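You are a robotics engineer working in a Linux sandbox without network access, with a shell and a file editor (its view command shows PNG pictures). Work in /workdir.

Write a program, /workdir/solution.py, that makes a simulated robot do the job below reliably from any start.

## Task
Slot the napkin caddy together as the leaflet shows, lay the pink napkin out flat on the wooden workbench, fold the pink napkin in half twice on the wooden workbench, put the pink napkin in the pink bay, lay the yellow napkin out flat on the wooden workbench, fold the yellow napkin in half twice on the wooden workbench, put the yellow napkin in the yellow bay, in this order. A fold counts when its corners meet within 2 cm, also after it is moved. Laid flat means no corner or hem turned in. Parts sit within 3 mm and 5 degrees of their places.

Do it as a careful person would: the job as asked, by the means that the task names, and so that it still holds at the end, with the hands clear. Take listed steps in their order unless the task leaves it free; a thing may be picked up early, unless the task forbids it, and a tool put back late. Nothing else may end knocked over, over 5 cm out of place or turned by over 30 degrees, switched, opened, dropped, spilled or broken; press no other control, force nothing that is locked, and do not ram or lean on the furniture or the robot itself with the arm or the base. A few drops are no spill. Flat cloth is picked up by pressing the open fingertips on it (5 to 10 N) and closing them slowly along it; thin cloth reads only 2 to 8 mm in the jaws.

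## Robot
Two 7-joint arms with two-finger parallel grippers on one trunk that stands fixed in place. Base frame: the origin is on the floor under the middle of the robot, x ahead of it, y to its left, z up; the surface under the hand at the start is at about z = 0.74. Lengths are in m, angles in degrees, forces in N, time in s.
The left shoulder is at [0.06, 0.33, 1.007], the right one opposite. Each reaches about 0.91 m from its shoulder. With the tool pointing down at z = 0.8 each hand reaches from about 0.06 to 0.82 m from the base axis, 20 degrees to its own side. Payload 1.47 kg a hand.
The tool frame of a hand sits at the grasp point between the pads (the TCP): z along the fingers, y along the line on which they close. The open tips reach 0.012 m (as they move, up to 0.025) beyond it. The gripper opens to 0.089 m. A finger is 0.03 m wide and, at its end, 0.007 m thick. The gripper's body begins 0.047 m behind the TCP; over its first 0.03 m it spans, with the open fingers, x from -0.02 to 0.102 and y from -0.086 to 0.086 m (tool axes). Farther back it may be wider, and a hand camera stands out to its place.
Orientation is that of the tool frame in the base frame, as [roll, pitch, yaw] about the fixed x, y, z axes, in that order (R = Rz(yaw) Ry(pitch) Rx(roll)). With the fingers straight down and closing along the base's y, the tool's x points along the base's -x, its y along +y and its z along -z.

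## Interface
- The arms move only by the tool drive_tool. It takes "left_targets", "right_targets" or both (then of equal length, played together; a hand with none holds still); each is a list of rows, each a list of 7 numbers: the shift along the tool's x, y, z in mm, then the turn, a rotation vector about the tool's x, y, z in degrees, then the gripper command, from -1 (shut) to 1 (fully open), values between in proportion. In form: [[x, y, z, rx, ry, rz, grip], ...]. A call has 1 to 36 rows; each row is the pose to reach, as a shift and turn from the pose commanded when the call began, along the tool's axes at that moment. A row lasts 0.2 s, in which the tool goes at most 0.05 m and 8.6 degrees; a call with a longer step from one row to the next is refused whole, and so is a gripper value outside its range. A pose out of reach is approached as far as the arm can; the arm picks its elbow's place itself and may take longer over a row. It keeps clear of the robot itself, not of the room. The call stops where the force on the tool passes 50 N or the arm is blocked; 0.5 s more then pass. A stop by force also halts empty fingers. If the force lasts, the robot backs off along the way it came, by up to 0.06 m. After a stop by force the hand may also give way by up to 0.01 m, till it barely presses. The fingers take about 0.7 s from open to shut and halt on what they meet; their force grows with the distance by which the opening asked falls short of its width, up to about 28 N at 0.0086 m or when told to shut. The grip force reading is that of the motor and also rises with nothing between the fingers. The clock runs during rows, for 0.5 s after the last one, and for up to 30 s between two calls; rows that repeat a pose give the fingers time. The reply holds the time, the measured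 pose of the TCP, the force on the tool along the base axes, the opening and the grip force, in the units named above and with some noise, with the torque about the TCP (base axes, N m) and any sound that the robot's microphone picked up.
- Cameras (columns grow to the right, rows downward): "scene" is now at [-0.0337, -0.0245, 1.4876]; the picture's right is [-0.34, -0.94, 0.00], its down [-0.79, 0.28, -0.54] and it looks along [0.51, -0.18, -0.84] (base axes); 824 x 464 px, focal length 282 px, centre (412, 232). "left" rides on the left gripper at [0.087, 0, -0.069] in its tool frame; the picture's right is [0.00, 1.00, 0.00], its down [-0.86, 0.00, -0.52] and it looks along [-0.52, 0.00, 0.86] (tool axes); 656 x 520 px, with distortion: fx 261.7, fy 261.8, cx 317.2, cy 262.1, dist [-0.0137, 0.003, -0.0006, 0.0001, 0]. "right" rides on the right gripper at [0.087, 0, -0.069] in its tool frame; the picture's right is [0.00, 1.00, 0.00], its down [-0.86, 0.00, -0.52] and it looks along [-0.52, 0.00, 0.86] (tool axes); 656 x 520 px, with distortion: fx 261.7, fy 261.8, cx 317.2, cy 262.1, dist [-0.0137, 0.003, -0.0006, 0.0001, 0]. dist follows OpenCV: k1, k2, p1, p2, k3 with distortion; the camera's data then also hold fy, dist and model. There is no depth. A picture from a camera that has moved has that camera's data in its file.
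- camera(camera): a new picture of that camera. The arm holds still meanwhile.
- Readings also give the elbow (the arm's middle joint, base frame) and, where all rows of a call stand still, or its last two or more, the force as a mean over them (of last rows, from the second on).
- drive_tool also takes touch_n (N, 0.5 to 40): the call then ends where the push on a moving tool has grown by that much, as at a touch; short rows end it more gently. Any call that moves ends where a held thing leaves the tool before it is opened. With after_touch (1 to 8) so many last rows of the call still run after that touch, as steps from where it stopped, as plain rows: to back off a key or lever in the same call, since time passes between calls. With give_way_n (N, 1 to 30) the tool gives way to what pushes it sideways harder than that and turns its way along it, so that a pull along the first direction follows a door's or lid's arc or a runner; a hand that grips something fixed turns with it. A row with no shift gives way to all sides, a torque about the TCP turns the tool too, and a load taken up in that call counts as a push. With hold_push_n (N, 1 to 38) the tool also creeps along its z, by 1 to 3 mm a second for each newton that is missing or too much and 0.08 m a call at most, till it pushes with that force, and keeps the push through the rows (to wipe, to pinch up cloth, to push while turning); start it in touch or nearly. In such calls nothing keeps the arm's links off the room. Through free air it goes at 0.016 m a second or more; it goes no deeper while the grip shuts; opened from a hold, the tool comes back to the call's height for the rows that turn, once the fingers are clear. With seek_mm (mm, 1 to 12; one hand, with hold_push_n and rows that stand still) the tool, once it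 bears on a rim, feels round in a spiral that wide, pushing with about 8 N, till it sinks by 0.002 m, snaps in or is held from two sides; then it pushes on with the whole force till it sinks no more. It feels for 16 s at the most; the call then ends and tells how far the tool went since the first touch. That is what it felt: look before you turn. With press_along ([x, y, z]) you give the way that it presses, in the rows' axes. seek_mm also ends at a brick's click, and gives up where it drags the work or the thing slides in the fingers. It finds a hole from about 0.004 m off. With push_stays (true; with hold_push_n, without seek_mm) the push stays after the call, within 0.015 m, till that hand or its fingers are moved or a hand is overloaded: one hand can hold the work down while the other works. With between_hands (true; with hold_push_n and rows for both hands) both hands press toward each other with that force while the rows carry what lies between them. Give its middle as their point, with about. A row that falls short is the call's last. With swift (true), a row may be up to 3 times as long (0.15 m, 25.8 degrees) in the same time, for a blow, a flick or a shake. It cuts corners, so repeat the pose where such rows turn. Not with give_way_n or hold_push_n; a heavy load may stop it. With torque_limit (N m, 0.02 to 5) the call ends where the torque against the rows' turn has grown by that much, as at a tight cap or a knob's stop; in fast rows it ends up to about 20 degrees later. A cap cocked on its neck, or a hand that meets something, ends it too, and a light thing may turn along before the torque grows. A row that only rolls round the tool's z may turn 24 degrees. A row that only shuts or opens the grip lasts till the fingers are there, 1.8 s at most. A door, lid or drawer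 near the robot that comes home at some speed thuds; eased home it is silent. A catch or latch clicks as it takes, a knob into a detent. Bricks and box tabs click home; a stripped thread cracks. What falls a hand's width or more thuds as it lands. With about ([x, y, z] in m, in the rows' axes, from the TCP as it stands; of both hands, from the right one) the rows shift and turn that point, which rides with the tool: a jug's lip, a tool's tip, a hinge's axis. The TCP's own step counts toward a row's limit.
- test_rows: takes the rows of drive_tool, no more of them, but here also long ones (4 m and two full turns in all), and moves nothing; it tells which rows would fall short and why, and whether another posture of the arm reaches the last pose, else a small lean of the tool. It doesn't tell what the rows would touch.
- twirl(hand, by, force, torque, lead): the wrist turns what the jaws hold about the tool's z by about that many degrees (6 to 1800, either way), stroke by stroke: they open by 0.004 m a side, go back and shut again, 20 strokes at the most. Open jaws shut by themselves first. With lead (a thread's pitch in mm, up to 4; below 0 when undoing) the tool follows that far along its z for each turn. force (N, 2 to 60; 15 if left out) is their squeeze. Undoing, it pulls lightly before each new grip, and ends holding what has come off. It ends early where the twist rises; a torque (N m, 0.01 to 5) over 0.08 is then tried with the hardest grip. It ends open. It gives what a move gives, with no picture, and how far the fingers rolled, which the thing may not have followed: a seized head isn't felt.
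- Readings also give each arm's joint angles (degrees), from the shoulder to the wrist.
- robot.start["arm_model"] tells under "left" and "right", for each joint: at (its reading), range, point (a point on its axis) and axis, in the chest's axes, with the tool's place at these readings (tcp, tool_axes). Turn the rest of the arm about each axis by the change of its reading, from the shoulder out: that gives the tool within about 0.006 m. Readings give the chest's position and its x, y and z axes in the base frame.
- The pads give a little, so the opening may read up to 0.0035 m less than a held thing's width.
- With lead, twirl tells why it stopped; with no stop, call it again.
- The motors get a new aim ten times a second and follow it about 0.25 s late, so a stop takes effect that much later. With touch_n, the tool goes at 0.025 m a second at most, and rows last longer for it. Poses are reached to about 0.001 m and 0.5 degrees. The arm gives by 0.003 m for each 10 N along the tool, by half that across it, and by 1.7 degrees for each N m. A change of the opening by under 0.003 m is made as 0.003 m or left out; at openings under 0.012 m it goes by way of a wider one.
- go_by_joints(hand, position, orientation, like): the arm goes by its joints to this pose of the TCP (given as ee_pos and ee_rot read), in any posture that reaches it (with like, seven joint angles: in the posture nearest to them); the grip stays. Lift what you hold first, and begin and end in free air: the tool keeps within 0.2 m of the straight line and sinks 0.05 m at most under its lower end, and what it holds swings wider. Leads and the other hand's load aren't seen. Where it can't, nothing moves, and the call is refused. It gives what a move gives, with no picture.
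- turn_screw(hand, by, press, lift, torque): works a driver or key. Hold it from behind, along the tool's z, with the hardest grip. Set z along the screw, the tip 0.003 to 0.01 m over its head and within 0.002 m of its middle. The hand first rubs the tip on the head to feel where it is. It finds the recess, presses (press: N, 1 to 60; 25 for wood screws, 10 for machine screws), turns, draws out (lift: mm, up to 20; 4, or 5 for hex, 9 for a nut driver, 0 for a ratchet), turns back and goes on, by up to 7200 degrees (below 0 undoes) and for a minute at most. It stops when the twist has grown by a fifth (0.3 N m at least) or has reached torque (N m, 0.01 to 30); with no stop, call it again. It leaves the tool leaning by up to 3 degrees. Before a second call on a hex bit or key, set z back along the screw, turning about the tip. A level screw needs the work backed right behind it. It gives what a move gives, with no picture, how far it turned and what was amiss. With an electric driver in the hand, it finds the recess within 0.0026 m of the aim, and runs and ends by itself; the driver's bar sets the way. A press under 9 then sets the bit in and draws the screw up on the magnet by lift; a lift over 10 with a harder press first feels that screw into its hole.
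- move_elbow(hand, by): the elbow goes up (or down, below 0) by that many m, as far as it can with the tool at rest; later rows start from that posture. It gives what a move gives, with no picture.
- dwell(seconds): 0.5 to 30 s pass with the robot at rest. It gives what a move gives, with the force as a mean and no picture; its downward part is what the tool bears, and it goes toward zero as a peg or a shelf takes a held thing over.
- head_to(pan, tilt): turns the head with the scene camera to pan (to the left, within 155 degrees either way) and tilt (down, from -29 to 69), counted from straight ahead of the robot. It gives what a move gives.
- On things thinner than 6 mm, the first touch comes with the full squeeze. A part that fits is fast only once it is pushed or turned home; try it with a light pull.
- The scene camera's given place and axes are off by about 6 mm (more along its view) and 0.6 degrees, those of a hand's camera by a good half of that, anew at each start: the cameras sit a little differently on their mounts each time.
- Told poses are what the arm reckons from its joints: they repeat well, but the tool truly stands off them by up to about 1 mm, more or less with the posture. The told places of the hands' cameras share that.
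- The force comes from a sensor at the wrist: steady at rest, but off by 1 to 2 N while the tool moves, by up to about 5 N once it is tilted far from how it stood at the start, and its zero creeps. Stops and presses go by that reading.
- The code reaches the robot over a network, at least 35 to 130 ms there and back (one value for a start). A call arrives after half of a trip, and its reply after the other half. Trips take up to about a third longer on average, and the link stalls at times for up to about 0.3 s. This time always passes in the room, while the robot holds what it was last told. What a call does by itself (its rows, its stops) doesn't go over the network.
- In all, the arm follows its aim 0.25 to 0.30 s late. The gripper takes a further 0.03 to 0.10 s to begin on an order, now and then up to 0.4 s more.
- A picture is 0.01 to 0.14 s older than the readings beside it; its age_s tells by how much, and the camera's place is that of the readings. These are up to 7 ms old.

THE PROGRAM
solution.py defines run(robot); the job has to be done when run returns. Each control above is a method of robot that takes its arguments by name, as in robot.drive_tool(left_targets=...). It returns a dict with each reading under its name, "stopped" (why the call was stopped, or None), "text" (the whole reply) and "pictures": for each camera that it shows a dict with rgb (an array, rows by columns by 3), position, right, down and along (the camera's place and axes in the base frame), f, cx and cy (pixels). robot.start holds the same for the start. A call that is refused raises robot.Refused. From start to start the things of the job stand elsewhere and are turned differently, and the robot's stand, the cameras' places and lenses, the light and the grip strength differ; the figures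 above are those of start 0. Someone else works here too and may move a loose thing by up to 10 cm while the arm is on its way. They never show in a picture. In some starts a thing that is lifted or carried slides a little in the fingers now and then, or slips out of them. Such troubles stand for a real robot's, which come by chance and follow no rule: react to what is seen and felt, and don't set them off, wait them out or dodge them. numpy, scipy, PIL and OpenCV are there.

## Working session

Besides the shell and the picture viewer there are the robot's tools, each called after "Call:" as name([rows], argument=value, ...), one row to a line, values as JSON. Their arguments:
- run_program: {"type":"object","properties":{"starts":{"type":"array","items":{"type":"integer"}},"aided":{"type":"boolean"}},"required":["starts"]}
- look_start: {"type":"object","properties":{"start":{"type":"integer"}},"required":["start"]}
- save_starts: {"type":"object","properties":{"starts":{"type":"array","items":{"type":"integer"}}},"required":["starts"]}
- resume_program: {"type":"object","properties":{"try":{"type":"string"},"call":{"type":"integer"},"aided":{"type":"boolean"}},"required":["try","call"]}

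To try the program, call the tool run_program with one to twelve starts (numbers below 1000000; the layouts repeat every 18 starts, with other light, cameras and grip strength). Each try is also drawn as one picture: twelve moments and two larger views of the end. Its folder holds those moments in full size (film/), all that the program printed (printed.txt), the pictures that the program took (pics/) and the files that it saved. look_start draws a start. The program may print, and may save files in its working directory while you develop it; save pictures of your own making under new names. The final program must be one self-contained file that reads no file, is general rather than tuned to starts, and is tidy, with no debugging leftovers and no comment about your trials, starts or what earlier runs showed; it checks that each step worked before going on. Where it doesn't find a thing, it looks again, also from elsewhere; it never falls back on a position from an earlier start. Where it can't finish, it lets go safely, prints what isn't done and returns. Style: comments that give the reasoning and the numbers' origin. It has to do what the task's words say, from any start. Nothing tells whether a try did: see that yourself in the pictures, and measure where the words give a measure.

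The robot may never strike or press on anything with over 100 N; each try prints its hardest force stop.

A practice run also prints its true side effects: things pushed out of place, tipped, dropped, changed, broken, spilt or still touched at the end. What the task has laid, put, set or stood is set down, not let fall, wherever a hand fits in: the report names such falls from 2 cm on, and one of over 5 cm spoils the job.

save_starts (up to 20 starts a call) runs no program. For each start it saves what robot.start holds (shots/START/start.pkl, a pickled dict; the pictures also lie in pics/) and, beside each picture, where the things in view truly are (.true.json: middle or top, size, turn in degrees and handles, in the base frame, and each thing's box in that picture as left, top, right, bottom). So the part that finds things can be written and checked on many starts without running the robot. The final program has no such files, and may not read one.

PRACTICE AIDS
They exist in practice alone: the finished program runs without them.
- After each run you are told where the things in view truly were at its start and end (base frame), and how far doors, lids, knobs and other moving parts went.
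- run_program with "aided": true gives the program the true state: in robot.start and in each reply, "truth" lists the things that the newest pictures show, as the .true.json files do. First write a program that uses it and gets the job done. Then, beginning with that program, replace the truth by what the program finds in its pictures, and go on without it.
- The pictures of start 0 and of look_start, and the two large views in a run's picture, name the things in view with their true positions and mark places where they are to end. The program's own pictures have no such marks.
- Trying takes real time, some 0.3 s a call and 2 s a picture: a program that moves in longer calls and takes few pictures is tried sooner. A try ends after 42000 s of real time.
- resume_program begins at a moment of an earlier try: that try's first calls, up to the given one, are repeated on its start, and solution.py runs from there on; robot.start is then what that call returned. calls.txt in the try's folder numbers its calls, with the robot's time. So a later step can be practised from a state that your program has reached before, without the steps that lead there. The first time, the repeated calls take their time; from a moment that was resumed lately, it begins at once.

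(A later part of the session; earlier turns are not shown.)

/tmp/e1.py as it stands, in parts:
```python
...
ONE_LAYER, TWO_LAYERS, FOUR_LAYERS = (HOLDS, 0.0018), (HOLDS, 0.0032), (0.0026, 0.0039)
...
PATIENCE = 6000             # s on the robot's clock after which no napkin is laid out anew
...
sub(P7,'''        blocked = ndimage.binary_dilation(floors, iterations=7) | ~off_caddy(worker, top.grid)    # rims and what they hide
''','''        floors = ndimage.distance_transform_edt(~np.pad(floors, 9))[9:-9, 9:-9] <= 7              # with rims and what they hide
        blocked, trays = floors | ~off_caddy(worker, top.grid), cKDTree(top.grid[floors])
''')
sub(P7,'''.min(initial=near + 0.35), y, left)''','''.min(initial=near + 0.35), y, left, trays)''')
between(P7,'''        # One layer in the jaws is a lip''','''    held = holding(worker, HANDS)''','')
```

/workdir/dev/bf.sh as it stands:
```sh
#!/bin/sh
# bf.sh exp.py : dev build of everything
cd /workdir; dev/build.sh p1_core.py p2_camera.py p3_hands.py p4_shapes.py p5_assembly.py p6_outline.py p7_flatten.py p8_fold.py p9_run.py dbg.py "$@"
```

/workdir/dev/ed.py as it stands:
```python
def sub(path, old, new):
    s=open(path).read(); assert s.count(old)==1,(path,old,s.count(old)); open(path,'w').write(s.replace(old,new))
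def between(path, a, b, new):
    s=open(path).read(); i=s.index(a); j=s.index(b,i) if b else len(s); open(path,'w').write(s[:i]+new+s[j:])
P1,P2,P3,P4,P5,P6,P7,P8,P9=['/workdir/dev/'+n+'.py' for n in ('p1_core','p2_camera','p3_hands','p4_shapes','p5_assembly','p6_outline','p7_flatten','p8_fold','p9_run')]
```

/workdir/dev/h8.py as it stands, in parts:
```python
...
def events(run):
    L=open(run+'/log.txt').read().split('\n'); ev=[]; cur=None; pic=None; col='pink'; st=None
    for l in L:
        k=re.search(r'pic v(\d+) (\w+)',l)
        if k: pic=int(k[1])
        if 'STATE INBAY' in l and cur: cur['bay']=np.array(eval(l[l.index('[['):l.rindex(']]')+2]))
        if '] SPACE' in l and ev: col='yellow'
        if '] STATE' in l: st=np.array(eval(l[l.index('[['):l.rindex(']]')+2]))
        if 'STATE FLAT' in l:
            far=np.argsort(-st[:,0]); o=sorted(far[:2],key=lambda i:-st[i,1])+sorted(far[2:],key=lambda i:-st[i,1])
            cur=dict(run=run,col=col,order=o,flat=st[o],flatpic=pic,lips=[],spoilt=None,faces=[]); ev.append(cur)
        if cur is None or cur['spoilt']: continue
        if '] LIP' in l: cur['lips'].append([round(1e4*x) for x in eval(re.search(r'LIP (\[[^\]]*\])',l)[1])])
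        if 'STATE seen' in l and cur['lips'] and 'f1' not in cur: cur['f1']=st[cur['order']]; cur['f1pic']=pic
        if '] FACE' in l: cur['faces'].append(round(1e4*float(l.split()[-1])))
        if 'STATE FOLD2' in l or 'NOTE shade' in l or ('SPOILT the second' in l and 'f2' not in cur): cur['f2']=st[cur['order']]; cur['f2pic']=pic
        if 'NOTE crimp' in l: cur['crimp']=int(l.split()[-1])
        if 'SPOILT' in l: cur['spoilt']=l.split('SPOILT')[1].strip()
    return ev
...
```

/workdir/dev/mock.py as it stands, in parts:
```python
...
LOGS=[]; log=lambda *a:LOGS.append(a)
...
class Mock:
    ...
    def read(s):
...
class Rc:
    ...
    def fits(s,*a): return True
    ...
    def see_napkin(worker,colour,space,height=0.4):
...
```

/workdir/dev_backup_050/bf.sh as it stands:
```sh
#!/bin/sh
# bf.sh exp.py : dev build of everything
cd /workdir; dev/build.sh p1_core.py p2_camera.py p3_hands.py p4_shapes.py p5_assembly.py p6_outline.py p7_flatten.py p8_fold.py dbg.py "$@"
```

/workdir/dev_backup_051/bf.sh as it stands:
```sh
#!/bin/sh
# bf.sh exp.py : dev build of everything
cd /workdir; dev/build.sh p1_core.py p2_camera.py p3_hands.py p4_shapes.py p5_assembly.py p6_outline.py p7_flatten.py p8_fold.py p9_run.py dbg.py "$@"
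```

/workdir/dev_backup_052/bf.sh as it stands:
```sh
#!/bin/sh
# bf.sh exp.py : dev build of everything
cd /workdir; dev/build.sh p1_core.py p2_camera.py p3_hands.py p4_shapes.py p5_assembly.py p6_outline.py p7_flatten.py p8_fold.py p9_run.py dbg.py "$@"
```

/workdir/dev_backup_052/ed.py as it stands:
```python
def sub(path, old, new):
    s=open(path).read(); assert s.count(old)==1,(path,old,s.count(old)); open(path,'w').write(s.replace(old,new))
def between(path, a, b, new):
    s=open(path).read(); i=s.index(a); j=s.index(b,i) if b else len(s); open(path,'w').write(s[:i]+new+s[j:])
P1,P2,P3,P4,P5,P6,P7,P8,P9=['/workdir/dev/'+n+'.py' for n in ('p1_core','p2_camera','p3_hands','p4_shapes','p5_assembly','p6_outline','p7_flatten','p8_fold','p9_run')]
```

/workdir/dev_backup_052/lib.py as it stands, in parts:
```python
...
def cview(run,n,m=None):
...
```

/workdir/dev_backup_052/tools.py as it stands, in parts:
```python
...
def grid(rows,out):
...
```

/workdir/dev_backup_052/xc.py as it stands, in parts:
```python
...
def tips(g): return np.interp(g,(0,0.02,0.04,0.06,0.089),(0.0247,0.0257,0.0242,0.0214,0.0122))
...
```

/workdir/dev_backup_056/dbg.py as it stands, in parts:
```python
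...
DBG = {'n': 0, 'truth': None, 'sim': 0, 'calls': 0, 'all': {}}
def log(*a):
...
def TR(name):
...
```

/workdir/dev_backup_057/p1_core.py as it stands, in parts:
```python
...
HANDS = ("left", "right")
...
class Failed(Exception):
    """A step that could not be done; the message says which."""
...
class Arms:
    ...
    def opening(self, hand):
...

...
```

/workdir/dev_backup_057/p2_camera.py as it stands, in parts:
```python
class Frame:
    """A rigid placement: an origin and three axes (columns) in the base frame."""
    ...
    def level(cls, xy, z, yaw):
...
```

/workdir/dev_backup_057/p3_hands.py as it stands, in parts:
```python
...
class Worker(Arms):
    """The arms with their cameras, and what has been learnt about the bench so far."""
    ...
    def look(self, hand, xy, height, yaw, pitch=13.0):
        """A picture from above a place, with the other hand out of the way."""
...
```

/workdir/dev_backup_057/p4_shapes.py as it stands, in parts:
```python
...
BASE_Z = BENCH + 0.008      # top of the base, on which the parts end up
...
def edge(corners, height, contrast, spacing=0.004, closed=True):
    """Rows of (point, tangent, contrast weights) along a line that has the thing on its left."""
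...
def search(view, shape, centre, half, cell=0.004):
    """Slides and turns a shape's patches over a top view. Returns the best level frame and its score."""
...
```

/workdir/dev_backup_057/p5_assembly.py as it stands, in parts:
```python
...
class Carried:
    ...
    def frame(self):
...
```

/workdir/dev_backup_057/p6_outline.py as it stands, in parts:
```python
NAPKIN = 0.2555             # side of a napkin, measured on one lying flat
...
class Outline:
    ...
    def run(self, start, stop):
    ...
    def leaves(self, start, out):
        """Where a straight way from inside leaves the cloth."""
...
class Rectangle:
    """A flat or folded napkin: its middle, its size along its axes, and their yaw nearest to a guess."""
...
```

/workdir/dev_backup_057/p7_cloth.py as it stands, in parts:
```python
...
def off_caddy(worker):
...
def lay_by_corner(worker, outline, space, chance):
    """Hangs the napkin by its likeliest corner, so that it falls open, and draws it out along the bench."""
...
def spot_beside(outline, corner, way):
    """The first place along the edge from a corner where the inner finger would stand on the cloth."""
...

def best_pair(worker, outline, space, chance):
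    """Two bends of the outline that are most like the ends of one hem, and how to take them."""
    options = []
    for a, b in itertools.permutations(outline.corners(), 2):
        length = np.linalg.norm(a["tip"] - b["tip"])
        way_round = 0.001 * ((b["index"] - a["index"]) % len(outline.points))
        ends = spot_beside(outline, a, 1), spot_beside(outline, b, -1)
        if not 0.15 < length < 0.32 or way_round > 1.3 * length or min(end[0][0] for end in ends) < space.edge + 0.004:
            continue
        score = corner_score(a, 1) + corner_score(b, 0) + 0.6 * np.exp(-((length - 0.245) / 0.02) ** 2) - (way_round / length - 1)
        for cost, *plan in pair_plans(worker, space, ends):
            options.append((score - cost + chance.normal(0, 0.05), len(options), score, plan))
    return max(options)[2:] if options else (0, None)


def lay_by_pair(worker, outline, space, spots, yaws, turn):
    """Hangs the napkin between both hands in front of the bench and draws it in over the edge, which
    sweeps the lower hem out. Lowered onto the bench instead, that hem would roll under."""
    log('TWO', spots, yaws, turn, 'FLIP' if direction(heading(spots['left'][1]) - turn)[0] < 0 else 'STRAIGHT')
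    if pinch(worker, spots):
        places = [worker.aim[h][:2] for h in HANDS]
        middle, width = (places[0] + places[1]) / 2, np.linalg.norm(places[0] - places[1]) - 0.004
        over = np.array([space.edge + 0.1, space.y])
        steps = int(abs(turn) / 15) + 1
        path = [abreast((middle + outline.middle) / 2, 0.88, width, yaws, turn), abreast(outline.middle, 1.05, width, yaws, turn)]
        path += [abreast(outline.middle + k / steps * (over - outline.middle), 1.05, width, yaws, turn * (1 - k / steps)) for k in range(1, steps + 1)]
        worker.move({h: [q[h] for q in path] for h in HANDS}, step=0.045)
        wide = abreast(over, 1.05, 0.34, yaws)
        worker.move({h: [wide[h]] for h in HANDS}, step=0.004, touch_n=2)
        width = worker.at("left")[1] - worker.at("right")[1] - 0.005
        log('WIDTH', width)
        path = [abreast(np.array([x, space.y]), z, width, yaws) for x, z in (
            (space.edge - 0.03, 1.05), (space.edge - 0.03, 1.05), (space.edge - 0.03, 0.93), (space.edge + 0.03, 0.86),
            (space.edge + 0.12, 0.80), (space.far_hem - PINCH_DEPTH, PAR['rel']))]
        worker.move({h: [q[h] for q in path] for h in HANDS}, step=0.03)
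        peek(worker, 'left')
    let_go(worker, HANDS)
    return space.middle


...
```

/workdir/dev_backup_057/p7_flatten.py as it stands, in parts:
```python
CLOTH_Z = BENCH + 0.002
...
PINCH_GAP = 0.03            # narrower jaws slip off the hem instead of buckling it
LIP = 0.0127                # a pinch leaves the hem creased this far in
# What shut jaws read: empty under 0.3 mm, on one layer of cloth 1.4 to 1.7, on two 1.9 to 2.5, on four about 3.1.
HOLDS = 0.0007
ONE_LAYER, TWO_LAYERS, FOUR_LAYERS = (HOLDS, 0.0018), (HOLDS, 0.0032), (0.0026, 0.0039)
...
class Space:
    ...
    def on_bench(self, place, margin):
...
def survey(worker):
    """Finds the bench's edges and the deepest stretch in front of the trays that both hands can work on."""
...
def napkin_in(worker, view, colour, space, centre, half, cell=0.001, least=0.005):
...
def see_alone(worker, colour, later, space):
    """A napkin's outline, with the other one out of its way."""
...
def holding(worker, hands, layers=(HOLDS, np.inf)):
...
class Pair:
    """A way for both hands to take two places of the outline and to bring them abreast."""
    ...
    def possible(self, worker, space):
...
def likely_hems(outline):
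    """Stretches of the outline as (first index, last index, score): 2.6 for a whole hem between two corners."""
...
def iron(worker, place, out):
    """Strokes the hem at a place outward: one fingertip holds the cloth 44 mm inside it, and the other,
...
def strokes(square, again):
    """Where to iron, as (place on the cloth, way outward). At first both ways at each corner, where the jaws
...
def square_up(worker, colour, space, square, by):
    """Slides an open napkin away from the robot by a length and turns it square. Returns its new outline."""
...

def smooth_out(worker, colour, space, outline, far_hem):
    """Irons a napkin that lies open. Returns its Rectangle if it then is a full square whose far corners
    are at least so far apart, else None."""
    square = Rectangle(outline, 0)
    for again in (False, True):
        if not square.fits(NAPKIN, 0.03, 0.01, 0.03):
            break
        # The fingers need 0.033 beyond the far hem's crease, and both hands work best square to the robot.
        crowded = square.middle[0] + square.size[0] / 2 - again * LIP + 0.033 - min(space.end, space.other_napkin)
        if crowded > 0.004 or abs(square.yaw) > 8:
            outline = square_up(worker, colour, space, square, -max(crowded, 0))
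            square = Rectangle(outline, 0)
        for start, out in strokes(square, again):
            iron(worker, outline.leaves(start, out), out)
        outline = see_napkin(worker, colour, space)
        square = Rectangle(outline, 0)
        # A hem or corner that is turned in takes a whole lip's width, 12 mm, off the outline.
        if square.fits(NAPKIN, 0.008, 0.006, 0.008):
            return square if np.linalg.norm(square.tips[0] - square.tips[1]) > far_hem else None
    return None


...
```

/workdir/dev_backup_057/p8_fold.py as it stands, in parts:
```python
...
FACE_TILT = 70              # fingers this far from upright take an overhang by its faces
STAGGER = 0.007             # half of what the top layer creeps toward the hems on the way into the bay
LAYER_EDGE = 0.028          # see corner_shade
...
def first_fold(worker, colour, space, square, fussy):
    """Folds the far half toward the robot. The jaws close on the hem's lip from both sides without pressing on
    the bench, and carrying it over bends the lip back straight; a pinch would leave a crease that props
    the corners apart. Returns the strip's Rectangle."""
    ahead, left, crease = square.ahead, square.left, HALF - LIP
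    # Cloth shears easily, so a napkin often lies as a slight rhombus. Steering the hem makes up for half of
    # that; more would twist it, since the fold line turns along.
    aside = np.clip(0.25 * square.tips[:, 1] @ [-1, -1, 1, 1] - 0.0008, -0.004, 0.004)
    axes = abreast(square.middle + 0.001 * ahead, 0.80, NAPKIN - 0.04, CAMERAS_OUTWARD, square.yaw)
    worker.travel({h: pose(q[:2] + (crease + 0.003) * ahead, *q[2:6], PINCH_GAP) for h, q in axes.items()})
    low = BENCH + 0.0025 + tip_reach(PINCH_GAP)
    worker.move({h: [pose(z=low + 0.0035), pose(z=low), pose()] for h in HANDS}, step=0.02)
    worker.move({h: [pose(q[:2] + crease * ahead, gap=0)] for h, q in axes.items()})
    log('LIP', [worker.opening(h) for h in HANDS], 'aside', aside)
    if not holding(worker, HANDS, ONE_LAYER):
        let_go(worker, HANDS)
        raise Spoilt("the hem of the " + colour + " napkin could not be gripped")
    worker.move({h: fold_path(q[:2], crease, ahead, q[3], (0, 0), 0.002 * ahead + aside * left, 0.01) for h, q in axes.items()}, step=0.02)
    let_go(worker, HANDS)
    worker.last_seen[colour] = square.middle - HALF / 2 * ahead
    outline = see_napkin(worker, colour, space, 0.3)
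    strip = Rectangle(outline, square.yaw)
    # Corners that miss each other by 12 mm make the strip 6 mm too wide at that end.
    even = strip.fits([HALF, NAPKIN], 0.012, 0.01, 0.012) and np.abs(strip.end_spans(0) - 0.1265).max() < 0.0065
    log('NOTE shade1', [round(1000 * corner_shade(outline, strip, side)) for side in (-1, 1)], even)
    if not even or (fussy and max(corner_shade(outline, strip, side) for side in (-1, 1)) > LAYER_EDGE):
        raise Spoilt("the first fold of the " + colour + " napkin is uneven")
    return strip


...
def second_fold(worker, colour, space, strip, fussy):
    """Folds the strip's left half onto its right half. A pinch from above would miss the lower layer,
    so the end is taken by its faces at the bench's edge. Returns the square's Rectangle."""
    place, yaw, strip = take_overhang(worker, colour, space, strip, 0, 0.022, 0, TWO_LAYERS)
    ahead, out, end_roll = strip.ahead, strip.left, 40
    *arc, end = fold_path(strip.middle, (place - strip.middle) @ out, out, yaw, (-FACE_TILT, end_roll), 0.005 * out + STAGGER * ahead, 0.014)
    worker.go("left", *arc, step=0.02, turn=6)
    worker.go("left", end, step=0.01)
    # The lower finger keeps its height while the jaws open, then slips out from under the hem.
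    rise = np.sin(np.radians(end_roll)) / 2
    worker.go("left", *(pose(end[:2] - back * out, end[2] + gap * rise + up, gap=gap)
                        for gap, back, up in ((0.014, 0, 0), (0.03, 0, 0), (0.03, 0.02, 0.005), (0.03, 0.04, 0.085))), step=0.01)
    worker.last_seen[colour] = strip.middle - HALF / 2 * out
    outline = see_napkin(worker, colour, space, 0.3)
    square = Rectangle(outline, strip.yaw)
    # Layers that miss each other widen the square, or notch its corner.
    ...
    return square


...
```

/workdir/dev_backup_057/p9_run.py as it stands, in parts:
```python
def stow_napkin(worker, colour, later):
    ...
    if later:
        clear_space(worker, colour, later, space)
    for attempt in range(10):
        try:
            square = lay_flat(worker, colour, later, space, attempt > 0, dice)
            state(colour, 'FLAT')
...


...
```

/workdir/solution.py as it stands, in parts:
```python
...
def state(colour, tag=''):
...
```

```bash
cd /workdir; python3 - <<'EOF'
s=open('/tmp/e1.py').read()
s=s.replace('''floors = ndimage.distance_transform_edt(~np.pad(floors, 9))[9:-9, 9:-9] <= 7              # with rims and what they hide
        blocked, trays = floors | ~off_caddy(worker, top.grid), cKDTree(top.grid[floors])''','''trays = ndimage.binary_dilation(floors, iterations=7)       # with their rims and what those hide
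        blocked = trays | ~off_caddy(worker, top.grid)''').replace("y, left, trays)''')\nbetween","y, left, cKDTree(top.grid[trays]))''')\nbetween")
exec(s)
between(P7,'def best_pair(','def lay_by_pair(','''def best_pair(worker, outline, space, inset, stale, worn, chance):
    """The stretch of outline that is most like a hem: its score and the Pair that takes it. A pinch leaves a
    ridge, and turning the napkin over makes that a lip by which the hem can be folded; so a whole hem is
    rather laid that way. So is a doubled napkin, that its open side may get its turn. If the last lay is
    stale, the same edge is not laid the same way again. If the near hem is worn, it would give no lip."""
    options = []
    for first, last, score in likely_hems(outline):
        length = np.linalg.norm(outline.run(first, first + 1) - outline.run(last, last + 1))
        way_round = 0.001 * ((last - first) % len(outline.points))
        ends = spot_beside(outline, first, 1, inset), spot_beside(outline, last, -1, inset)
        if not 0.15 < length < 0.32 or way_round > 1.3 * length or not all(space.on_bench(p + 0.006 * n, 0.003) for p, n in ends):
            continue
        score -= way_round / length - 1
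        luck = chance()
        for order, flips in itertools.product((ends, ends[::-1]), itertools.product((90, -90), repeat=2)):
            pair = Pair(order, flips)
            in_line = abs(pair.turn) < 45
            if not (stale and in_line and not pair.turns_over) and pair.possible(worker, space):
                liking = pair.turns_over * (0.9 if score > 2.1 else 0.6 if inset else -0.5)
                # A hem that is nearly in place is taken as it lies: turned, it would bring old creases to the sides.
                cost = pair.cost + (1.0 * in_line if worn else (score > 2.1) * abs(pair.turn) / 200)
                options.append((score + liking - cost + luck, len(options), score, pair))
    return max(options)[2:] if options else (0, None)


''')
between(P7,'def smooth_out(',None,'''def lies_open(outline):
    """True if no more than a hem or a corner is turned in."""
    return Rectangle(outline, 0).fits(NAPKIN, 0.03, 0.01, 0.03)


def lies_flat(outline):
    """A hem or corner that is turned in takes a whole lip's width, 12 mm, off the outline."""
    return Rectangle(outline, 0).fits(NAPKIN, 0.008, 0.006, 0.008)


def smooth_out(worker, colour, space, outline):
    """Irons a napkin that lies open, twice if need be. Returns its new outline."""
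    for again in (False, True):
        square = Rectangle(outline, 0)
        # The fingers need 0.033 beyond the far hem's crease, and both hands work best square to the robot.
        crowded = square.middle[0] + square.size[0] / 2 - again * LIP + 0.033 - min(space.end, space.other_napkin)
        if crowded > 0.004 or abs(square.yaw) > 8:
            outline = square_up(worker, colour, space, square, -max(crowded, 0))
            square = Rectangle(outline, 0)
        for start, out in strokes(square, again):
            iron(worker, outline.leaves(start, out), out)
        outline = see_napkin(worker, colour, space)
        if lies_flat(outline) or not lies_open(outline):
            break
    return outline


def lip_heights(worker, colour, space, outline):
    """How high the far and the near hem of an open napkin stand, each at its left and right corner.
    What is raised shows farther out from low above the napkin than it did from high up."""
    square = Rectangle(outline, 0)
    heights = np.zeros((2, 2))
    for column, side in enumerate((1, -1)):
        beside = side * square.left
        view = worker.look("left", square.middle + 0.11 * beside, 0.15, square.yaw + 90)
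        low = napkin_in(worker, view, colour, space, square.middle, 0.18)
        for row, out in enumerate((square.ahead, -square.ahead) if low else ()):
            starts = square.middle + 0.09 * out + np.arange(0.108, 0.12, 0.001)[:, None] * beside
            reach = np.array([np.mean([o.leaves(start, out) @ out for start in starts]) for o in (outline, low)])
            lenses = np.array([o.top.view.frame.origin for o in (outline, low)])
            slope = (reach - lenses[:, :2] @ out) / (lenses[:, 2] - CLOTH_Z)
            heights[row, column] = (reach[1] - reach[0]) / (slope[1] - slope[0])
    return heights


def lay_flat(worker, colour, later, space, doubled, dice):
    """Lays the napkin out again and again, each time by the best corners that show, till it is a full
    square. Returns its Rectangle; the far hem is then left with a low lip that points outward."""
    laid, by_corner, stuck, area = None, False, int(doubled), 0
    for attempt in range(30):
        if worker.reading["time_s"] > PATIENCE:
            break
        outline = see_alone(worker, colour, later, space)
        # A corner that lacks its lip curls in the first fold two times in three, so that is the last resort.
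        fussy = attempt < 12
        far, near = lip_heights(worker, colour, space, outline) if fussy and lies_open(outline) else np.zeros((2, 2))
        if laid and laid.turns_over and not stuck and lies_open(outline) and (far.min() > FRESH_LIP or not fussy):
            outline = smooth_out(worker, colour, space, outline)
            far, near = lip_heights(worker, colour, space, outline) if fussy and lies_open(outline) else np.zeros((2, 2))
            square = Rectangle(outline, 0)
            # A far corner that is tucked under hardly dents the outline, but shortens its hem by 7 mm or more.
            lost = NAPKIN - np.linalg.norm(square.tips[0] - square.tips[1])
            if lies_flat(outline) and (far.min() > IRONED_LIP and lost < 0.007 if fussy else lost < 0.011):
                return square
        # Turning over swaps the hems, and the corners that stood with those that lay flat. That gives two lips
        # at once if both near corners lie flat, in a second go if both far ones stand, and else never.
        worn = near.max() > IRONED_LIP > far.min()
        # A finger has to stand between the near hem and the bench's edge.
        if outline.area > 0.9 * NAPKIN ** 2 and outline.points[:, 0].min() < space.near + 0.011:
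            square = Rectangle(outline, 0)
            outline = square_up(worker, colour, space, square, space.near + 0.018 - square.middle[0] - square.points[:, 0].min())
        # A napkin that stays small is doubled along the edge taken. A pinch inside the edge gets the top layer alone.
        before, area = area, outline.area / NAPKIN ** 2
        gained = area > before + 0.05
        stuck = 0 if area > 0.7 or by_corner or (laid and gained) else stuck + bool(laid)
        inset = 0.015 * bool(stuck)

        def chance():               # grows, so that a grip that keeps failing is not chosen for ever
            return dice.normal(0, min(0.04 + 0.015 * attempt, 0.3))
        score, pair = best_pair(worker, outline, space, inset, area > 0.9 or (laid and not gained), worn, chance)
        log('PAIR', score, stuck, 'worn' * bool(worn))
        by_corner = pair is None or stuck > 2 or score < (0.3 if by_corner else 2.0 if area < 0.42 else 0.9)
        if by_corner:
            lay_by_corner(worker, colour, space, outline, inset, chance)
        laid = pair if not by_corner and lay_by_pair(worker, colour, space, outline, pair) else None
    raise Failed("the " + colour + " napkin could not be laid flat")
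''')
sub(P7,'''LIP = 0.0127                # a pinch leaves the hem creased this far in
''','''LIP = 0.0127                # a pinch leaves the hem creased this far in
FRESH_LIP, IRONED_LIP = 0.0075, 0.0045      # least heights: a sound lip stands 12 mm high, and 10 once ironed
''')
sub(P8,'''    if not holding(worker, HANDS, ONE_LAYER):
''','''    if not holding(worker, HANDS) or abs(worker.opening("left") - worker.opening("right")) > 0.00025:     # one holds two layers
''')
sub(P8,'STAGGER = 0.007             # half of what the top layer creeps toward the hems on the way into the bay','STAGGER = 0.0035            # what the top layer creeps toward the hems on the way into the bay')
sub(P8,'0.005 * out + STAGGER * ahead','0.008 * out + STAGGER * ahead')
sub(P8,'    for attempt in range(10):\n        try:\n            square = lay_flat','    for attempt in range(15):\n        try:\n            square = lay_flat')
EOF
cat > dev/exp58.py <<'EOF'
DBG['limit']=3000
_lip=lip_heights
def lip_heights(worker,colour,space,outline):
    c=np.array(TR(colour+' napkin')['own_corners']); n=DBG['n']
    far=np.argsort(-c[:,0]); o=sorted(far[:2],key=lambda i:-c[i,1])+sorted(far[2:],key=lambda i:-c[i,1])
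    true=c[o,2].reshape(2,2)-0.741
    try: m=_lip(worker,colour,space,outline)
    except (Failed, worker.robot.Refused): raise
    except Exception as e: m=np.zeros((2,2)); log('NOTE lipcrash',repr(e))
    log('LIPS',colour,n,(1000*true).round().astype(int).ravel().tolist(),(1000*m).round().astype(int).ravel().tolist())
    return true
EOF
grep -n "Space(" dev/*.py | grep -v p7_cloth | head; cat dev/mock.py | head -70
```

```text
dev/f2.py:15:        if ' SPACE ' in l: a=[float(x) for x in re.findall(r'-?\d\.\d+',l.split('SPACE')[1])]; sp=Space(*a[:4])
dev/f4.py:10:        if ' SPACE ' in l: sp=Space(*num(l.split('SPACE')[1].replace('float64',''))[:4])
dev/f8.py:10:        if ' SPACE ' in l: sp=Space(*num(l.split('SPACE')[1].replace('float64',''))[:4])
dev/mock.py:46:    sp=Space(X0[n],X0[n]+0.3,w.caddy.xy[1]+0.37,LEFT[n]); size=[[HALF,NAPKIN]]
dev/old_p7.py:69:        space = Space(run[0], run[-1] - 0.012, y)       # a tray's wooden rim passes for bench
dev/p7_flatten.py:94:            space = Space(near, xs[blocked & (np.abs(ys - y) < NAPKIN / 2 + 0.015)].min(initial=near + 0.35), y, left, cKDTree(top.grid[trays]))
dev/t20.py:2:r='/workdir/runs/051_start99'; w=W(); w.caddy=Frame.level((0.555,-0.229),0.748,3); sp=Space(0.201,0.501,0.132,0.461)
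dev/t5.py:8:        w=W(); w.caddy=Frame.level((b[0]+.215,b[1]+.07),BASE_Z,0); sp=Space(b[0],b[0]+.29,b[1]+.43)
dev/t57.py:4:    run='/workdir/runs/'+run; t=open(run+'/log.txt').read(); sp=re.search(r"SPACE.*?'near': np.float64\((.*?)\).*?'end': np.float64\((.*?)\).*?'y': np.float64\((.*?)\).*?'left': np.float64\((.*?)\)",t); sp=Space(*map(float,sp.groups()))
dev/xr.py:16:    w.caddy=Frame.level(K['caddy'][:2],BASE_Z,K['caddy'][2]); sp=Space(*K['space']); DBG['colour']=col=K['colour']; DBG['order']=K['order']
exec(open('/workdir/dev/lib.py').read())
if os.path.exists('/workdir/dev/p9_run.py'): exec(open('/workdir/dev/p9_run.py').read())
LOGS=[]; log=lambda *a:LOGS.append(a)
class Refused(Exception): pass
class Mock:
    Refused=Refused
    def __init__(s):
        s.q={'left':pose((0.3,0.4),1.0,180,0,0,0.089),'right':pose((0.3,-0.4),1.0,-180,0,0,0.089)}; s.tag=''; s.start=s.read(); s.worst={}
    def read(s):
        r={'stopped':None}
        for h,q in s.q.items():
            w=q[3]-wrist_middle(h,q)
            r.update({h+'_ee_pos':q[:3].tolist(),h+'_ee_rot':Rotation.from_matrix(tool_axes(q)).as_euler('xyz',degrees=True).tolist(),h+'_opening':max(q[6],0.0016 if s.tag=='f1' else 0.003),h+'_contact_force':[0,0,0],h+'_joint angles':[0]*6+[w if h=='left' else -w]})
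        return r
    def note(s,h,q):
        for k,v in (('reach',reach_left(h,q)),('room',room_left(h,q)),('wrist',168-abs(q[3]-wrist_middle(h,q)))):
            if v<s.worst.get((s.tag,h,k),(0,))[0]: s.worst[s.tag,h,k]=(round(v,3),q.round(3))
    def drive_tool(s,**k):
        for h in HANDS:
            rows=k.get(h+'_targets')
            if rows is None: continue
            assert 1<=len(rows)<=36
            q0=s.q[h].copy(); A=tool_axes(q0); P,Rp=q0[:3],A; q=q0
            for r in rows:
                p=q0[:3]+A@np.array(r[:3])/1000; R=A@Rotation.from_rotvec(r[3:6],degrees=True).as_matrix()
                assert np.linalg.norm(p-P)<=0.0501 and np.degrees(Rotation.from_matrix(Rp.T@R).magnitude())<=8.6,(r,s.tag)
                P,Rp=p,R; y,pi,ro=Rotation.from_matrix(R@FINGERS_DOWN).as_euler('ZYX',degrees=True)
                q=pose(p,p[2],q[3]+wrap(y-q[3]),pi,-ro,(r[6]+1)/2*FULL_GAP); s.note(h,q)
            s.q[h]=q
        return s.read()
    def go_by_joints(s,hand,position,orientation,like):
        y,pi,ro=Rotation.from_matrix(Rotation.from_euler('xyz',orientation,degrees=True).as_matrix()@FINGERS_DOWN).as_euler('ZYX',degrees=True)
        near=wrist_middle(hand,position)+(like[6] if hand=='left' else -like[6])
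        s.q[hand]=pose(position,position[2],near+wrap(y-near),pi,-ro,s.q[hand][6]); s.note(hand,s.q[hand]); return s.read()
    def dwell(s,seconds): return s.read()
class Rc:
    def __init__(s,m,size,yaw=0): s.middle=np.array(m,float); s.size=np.array(size,float); s.yaw=yaw; s.ahead=direction(yaw); s.left=direction(yaw+90); s.top=None; s.tips=np.array([[1,1],[1,-1],[-1,1],[-1,-1]])*s.size/2
    def fits(s,*a): return True
    def end_spans(s,a): return np.array([0.127]*2)
if __name__=='x':
  import json
  RealRect=Rectangle
  for n in range(18):
    T=json.load(open(glob.glob(f'shots/{n}/**/*scene*.true.json',recursive=True)[0])); T=T if isinstance(T,list) else T.get('things',T); c=[t for t in T if t['name']=='napkin caddy'][0]
    r=Mock(); w=Worker(r); w.view=lambda cam:None; cyaw=[v for k,v in c.items() if 'turn' in k or 'yaw' in k][0]+90; w.caddy=Frame.level(c['centre'][:2],BASE_Z,cyaw)
    sp=Space(X0[n],X0[n]+0.3,w.caddy.xy[1]+0.37,LEFT[n]); size=[[HALF,NAPKIN]]
    def see_napkin(worker,colour,space,height=0.4):
        xy=worker.last_seen[colour]; worker.look('left',xy,height,wound('left',xy,180)); return Rc(xy,size[0])
    napkin_in_bay=lambda w,c,h:Rc(bay_of(w.caddy,c)[0],[HALF]*2); Rectangle=lambda o,y:o; bench_edge=lambda *a:None; base_in=lambda *a:None; corner_shade=lambda *a:0; crimp=lambda c:30
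    for col in ('pink','yellow'):
        w.last_seen[col]=sp.middle; sq=Rc(sp.middle,[NAPKIN]*2); size[0]=[HALF,NAPKIN]
        r.tag='iron'; n0=len(LOGS); [iron(w,st+o*(HALF*1.41 if abs(o[0]*o[1])>0.1 else HALF),o) for st,o in strokes(sq,False)]; ok=[l[1][0] for l in LOGS[n0:] if l[0]=='IRON']
        r.tag='f1'; w.last_seen[col]=sp.middle-[0.064,0]; st=first_fold(w,col,sp,sq,True)
        r.tag='f2'; sq=second_fold(w,col,sp,st,True); size[0]=[HALF,HALF]; sq.size=np.array([HALF,HALF])
        r.tag='bay'+col; put_in_bay(w,col,sp,sq)
    print(n,round(cyaw),''.join(ok),[l[1].round(2) for l in LOGS if l[0]=='NOIRON'],{k:v[0] for k,v in r.worst.items()}); LOGS.clear()Traceback (most recent call last):
  File "<stdin>", line 128, in <module>
  File "<string>", line 2, in sub
AssertionError: ('/workdir/dev/p8_fold.py', '    for attempt in range(10):\n        try:\n            square = lay_flat', 0)
```

```bash
cd /workdir; sed -i 's/    for attempt in range(10):/    for attempt in range(15):/' dev/p9_run.py; sed -i 's/LEFT\[n\]); size/LEFT[n],cKDTree([[9,9]])); size/' dev/mock.py; sed -i "s/sp=Space(\*map(float,sp.groups()))/sp=Space(*map(float,sp.groups()),cKDTree([[9,9]]))/" dev/t57.py; cat dev/t57.py; python3 -c "__name__='x'; exec(open('dev/mock.py').read())" | cut -c1-200 | head -4; cat dev/build.sh
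```

```text
exec(open('/workdir/dev/mock.py').read().split("if __name__=='x':")[0])
lipbend=lambda:35
for run,col,pics in (('056_start141','pink',(41,42,43,57)),('056_start143','yellow',(78,79,80)),('056_start135','pink',(61,62))):
    run='/workdir/runs/'+run; t=open(run+'/log.txt').read(); sp=re.search(r"SPACE.*?'near': np.float64\((.*?)\).*?'end': np.float64\((.*?)\).*?'y': np.float64\((.*?)\).*?'left': np.float64\((.*?)\)",t); sp=Space(*map(float,sp.groups()),cKDTree([[9,9]]))
    a=re.search(r'CAL \[([^\]]*)\] (\S+)',t); r=Mock(); r.tag='f1'; w=Worker(r); w.caddy=Frame.level([float(x) for x in a[1].split()][:2],BASE_Z,float(a[2]))
    for n in pics:
        o=napkin_in(w,cview(run,n)['view'],col,sp,sp.middle,0.3); sc,p=best_pair(w,o,sp,0,True,lambda:0)
        print(run[-3:],n,round(sc,2),p and (p.turns_over,round(p.turn),round(p.width,3)))
        if p: lay_by_pair(w,col,sp,o,p)
    print({k:v[0] for k,v in r.worst.items()},LOGS[-1])
0 0 llllllll [] {('baypink', 'right', 'wrist'): np.float64(-28.597)}
1 0 llllllll [] {('baypink', 'right', 'wrist'): np.float64(-12.835), ('iron', 'right', 'wrist'): np.float64(-12.835)}
2 0 llllllll [] {}
3 0 llllllll [] {}
#!/bin/sh
# build.sh files... : concatenates dev parts into solution.py
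cd /workdir/dev && cat "$@" > ../solution.py && python3 -m py_compile ../solution.py && rm -rf ../__pycache__
```

```bash
cd /workdir; cat > dev/t58.py <<'EOF'
exec(open('/workdir/dev/mock.py').read().split("if __name__=='x':")[0])
import warnings; warnings.simplefilter('ignore')
find_caddy=lambda w:None
for run,pics in (('057_start149',(23,24,28)),('057_start152',(24,29,34,39)),('057_start151',(24,27)),('057_start148',(22,25)),('057_start145',(26,44)),('057_start146',(47,52)),('057_start154',(32,)),('057_start155',(44,)),('057_start144',(22,))):
    run='/workdir/runs/'+run; t=open(run+'/log.txt').read()
    a=re.search(r'CAL \[([^\]]*)\] (\S+)',t); r=Mock(); r.tag='f1'; w=Worker(r); w.caddy=Frame.level([float(x) for x in a[1].split()][:2],BASE_Z,float(a[2]))
    n=int(re.findall(r'pic v(\d+)',t[:t.index('EDGES')])[-1]); w.view=lambda c:cview(run,n)['view']
    sp=survey(w); print(run[-3:],*np.round([sp.near,sp.end,sp.y,sp.left],3))
    for n in pics:
        o=napkin_in(w,cview(run,n)['view'],'pink',sp,sp.middle,0.3)
        out=[]
        for worn in (False,True):
            sc,p=best_pair(w,o,sp,0,True,worn,lambda:0); out.append((round(float(sc),2),p and (bool(p.turns_over),round(p.turn),round(float(p.width),3))))
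        print('   ',n,lies_open(o),out,'near margin %.0f'%(1000*(o.points[:,0].min()-sp.near)))
r.read0=r.read; r.read=lambda:dict(r.read0(),time_s=0); w.reading=r.read(); n=22; w.last_seen['pink']=sp.middle
hs=iter([np.array([[.01,.01],[0,.01]]),np.array([[.01,0],[0,.01]]),np.array([[.01,.01],[0,.01]]),np.array([[.01,.01],[0,.01]])]+[np.ones((2,2))]*50)
real=lip_heights; lip_heights=lambda *a:(real(*a),next(hs))[1]; LOGS.clear()
try: print(lay_flat(w,'pink',None,sp,False,np.random.default_rng(0)).size)
except Failed as e: print(e)
print([l[:2] if l[0]=='TWO' else l[0] for l in LOGS if l[0] in('TWO','IRON','ONE')][:30], {k:v[0] for k,v in r.worst.items()})
EOF
python3 dev/t58.py
```

```text
149 0.249 0.599 0.231 0.412
    23 True [(2.4, (True, -1, 0.221)), (2.49, (True, 88, 0.212))] near margin 16
    24 True [(2.45, (True, -1, 0.223)), (2.53, (True, 89, 0.219))] near margin 18
    28 True [(2.57, (True, 94, 0.218)), (2.57, (True, 94, 0.218))] near margin 8
152 0.197 0.478 0.133 0.462
    24 True [(2.53, (True, 92, 0.217)), (2.53, (True, 92, 0.217))] near margin 4
    29 True [(2.53, (True, 90, 0.218)), (2.53, (True, 90, 0.218))] near margin 7
    34 True [(2.52, (True, 90, 0.219)), (2.52, (True, 90, 0.219))] near margin 4
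    39 False [(0.92, (True, -3, 0.284)), (0.92, (True, -3, 0.284))] near margin 71
151 0.247 0.568 0.119 0.46
    24 True [(2.53, (True, 3, 0.218)), (2.53, (True, 3, 0.218))] near margin 17
    27 True [(2.46, (True, -2, 0.225)), (2.49, (True, 88, 0.214))] near margin 18
148 0.249 0.55 0.104 0.409
    22 True [(2.44, (True, -1, 0.211)), (2.46, (True, 88, 0.213))] near margin 22
    25 True [(2.45, (True, -3, 0.224)), (2.44, (True, 90, 0.22))] near margin 15
145 0.249 0.55 0.071 0.412
    26 True [(2.55, (True, -2, 0.219)), (2.55, (True, -2, 0.219))] near margin 14
    44 True [(2.46, (True, 1, 0.222)), (2.46, (True, 1, 0.222))] near margin 14
146 0.245 0.562 0.221 0.562
    47 True [(2.54, (True, -6, 0.22)), (2.54, (True, 87, 0.217))] near margin 13
    52 True [(2.43, (True, 0, 0.221)), (2.54, (True, 91, 0.219))] near margin 18
154 0.197 0.5 0.12 0.461
    32 True [(2.51, (True, -3, 0.217)), (2.53, (True, 87, 0.217))] near margin 17
155 0.199 0.536 0.073 0.41
    44 True [(2.53, (True, 89, 0.219)), (2.53, (True, 89, 0.219))] near margin 7
144 0.247 0.576 -0.031 0.308
    22 True [(2.54, (True, -3, 0.216)), (2.54, (True, -3, 0.216))] near margin 16
[0.2507 0.2508]
[('TWO', 'FLIP'), ('TWO', 'FLIP'), 'IRON', 'IRON', 'IRON', 'IRON', 'IRON', 'IRON', 'IRON', 'IRON'] {}
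```

```bash
cd /workdir; sed -i 's/(1.0 \* in_line if worn/(1.5 * in_line if worn/' dev/p7_flatten.py; python3 dev/t58.py | grep -A2 -E '^(151|145|144)'
```

```text
151 0.247 0.568 0.119 0.46
    24 True [(2.53, (True, 3, 0.218)), (2.45, (False, -87, 0.22))] near margin 17
    27 True [(2.46, (True, -2, 0.225)), (2.49, (True, 88, 0.214))] near margin 18
--
145 0.249 0.55 0.071 0.412
    26 True [(2.55, (True, -2, 0.219)), (2.54, (False, 90, 0.216))] near margin 14
    44 True [(2.46, (True, 1, 0.222)), (2.54, (False, 89, 0.219))] near margin 14
--
144 0.247 0.576 -0.031 0.308
    22 True [(2.54, (True, -3, 0.216)), (2.52, (False, 88, 0.219))] near margin 16
[0.2507 0.2508]
```

```bash
cd /workdir; python3 - <<'EOF'
exec(open('/workdir/dev/ed.py').read())
sub(P7,'''        # at once if both near corners lie flat, in a second go if both far ones stand, and else never.
        worn = near.max() > IRONED_LIP > far.min()
''','''        # at once if both near corners lie flat, and in a second go if both far ones stand. Else a side is taken, once.
        worn = near.max() > IRONED_LIP > far.min() and not (laid and abs(laid.turn) > 60)
''')
EOF
cat >> dev/exp58.py <<'EOF'
_put=put_in_bay
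def put_in_bay(worker,colour,space,square):
    worker.look('left',square.middle+0.022*(square.ahead+square.left),0.13,square.yaw+135); state(colour,'LOW2')
    return _put(worker,colour,space,square)
EOF
python3 dev/t58.py | tail -2; dev/bf.sh exp58.py; grep -n "lipbend\|ONE_LAYER" solution.py
```

```text
[0.2507 0.2508]
[('TWO', 'FLIP'), ('TWO', 'STRAIGHT'), ('TWO', 'FLIP'), 'IRON', 'IRON', 'IRON', 'IRON', 'IRON', 'IRON', 'IRON', 'IRON'] {}
```

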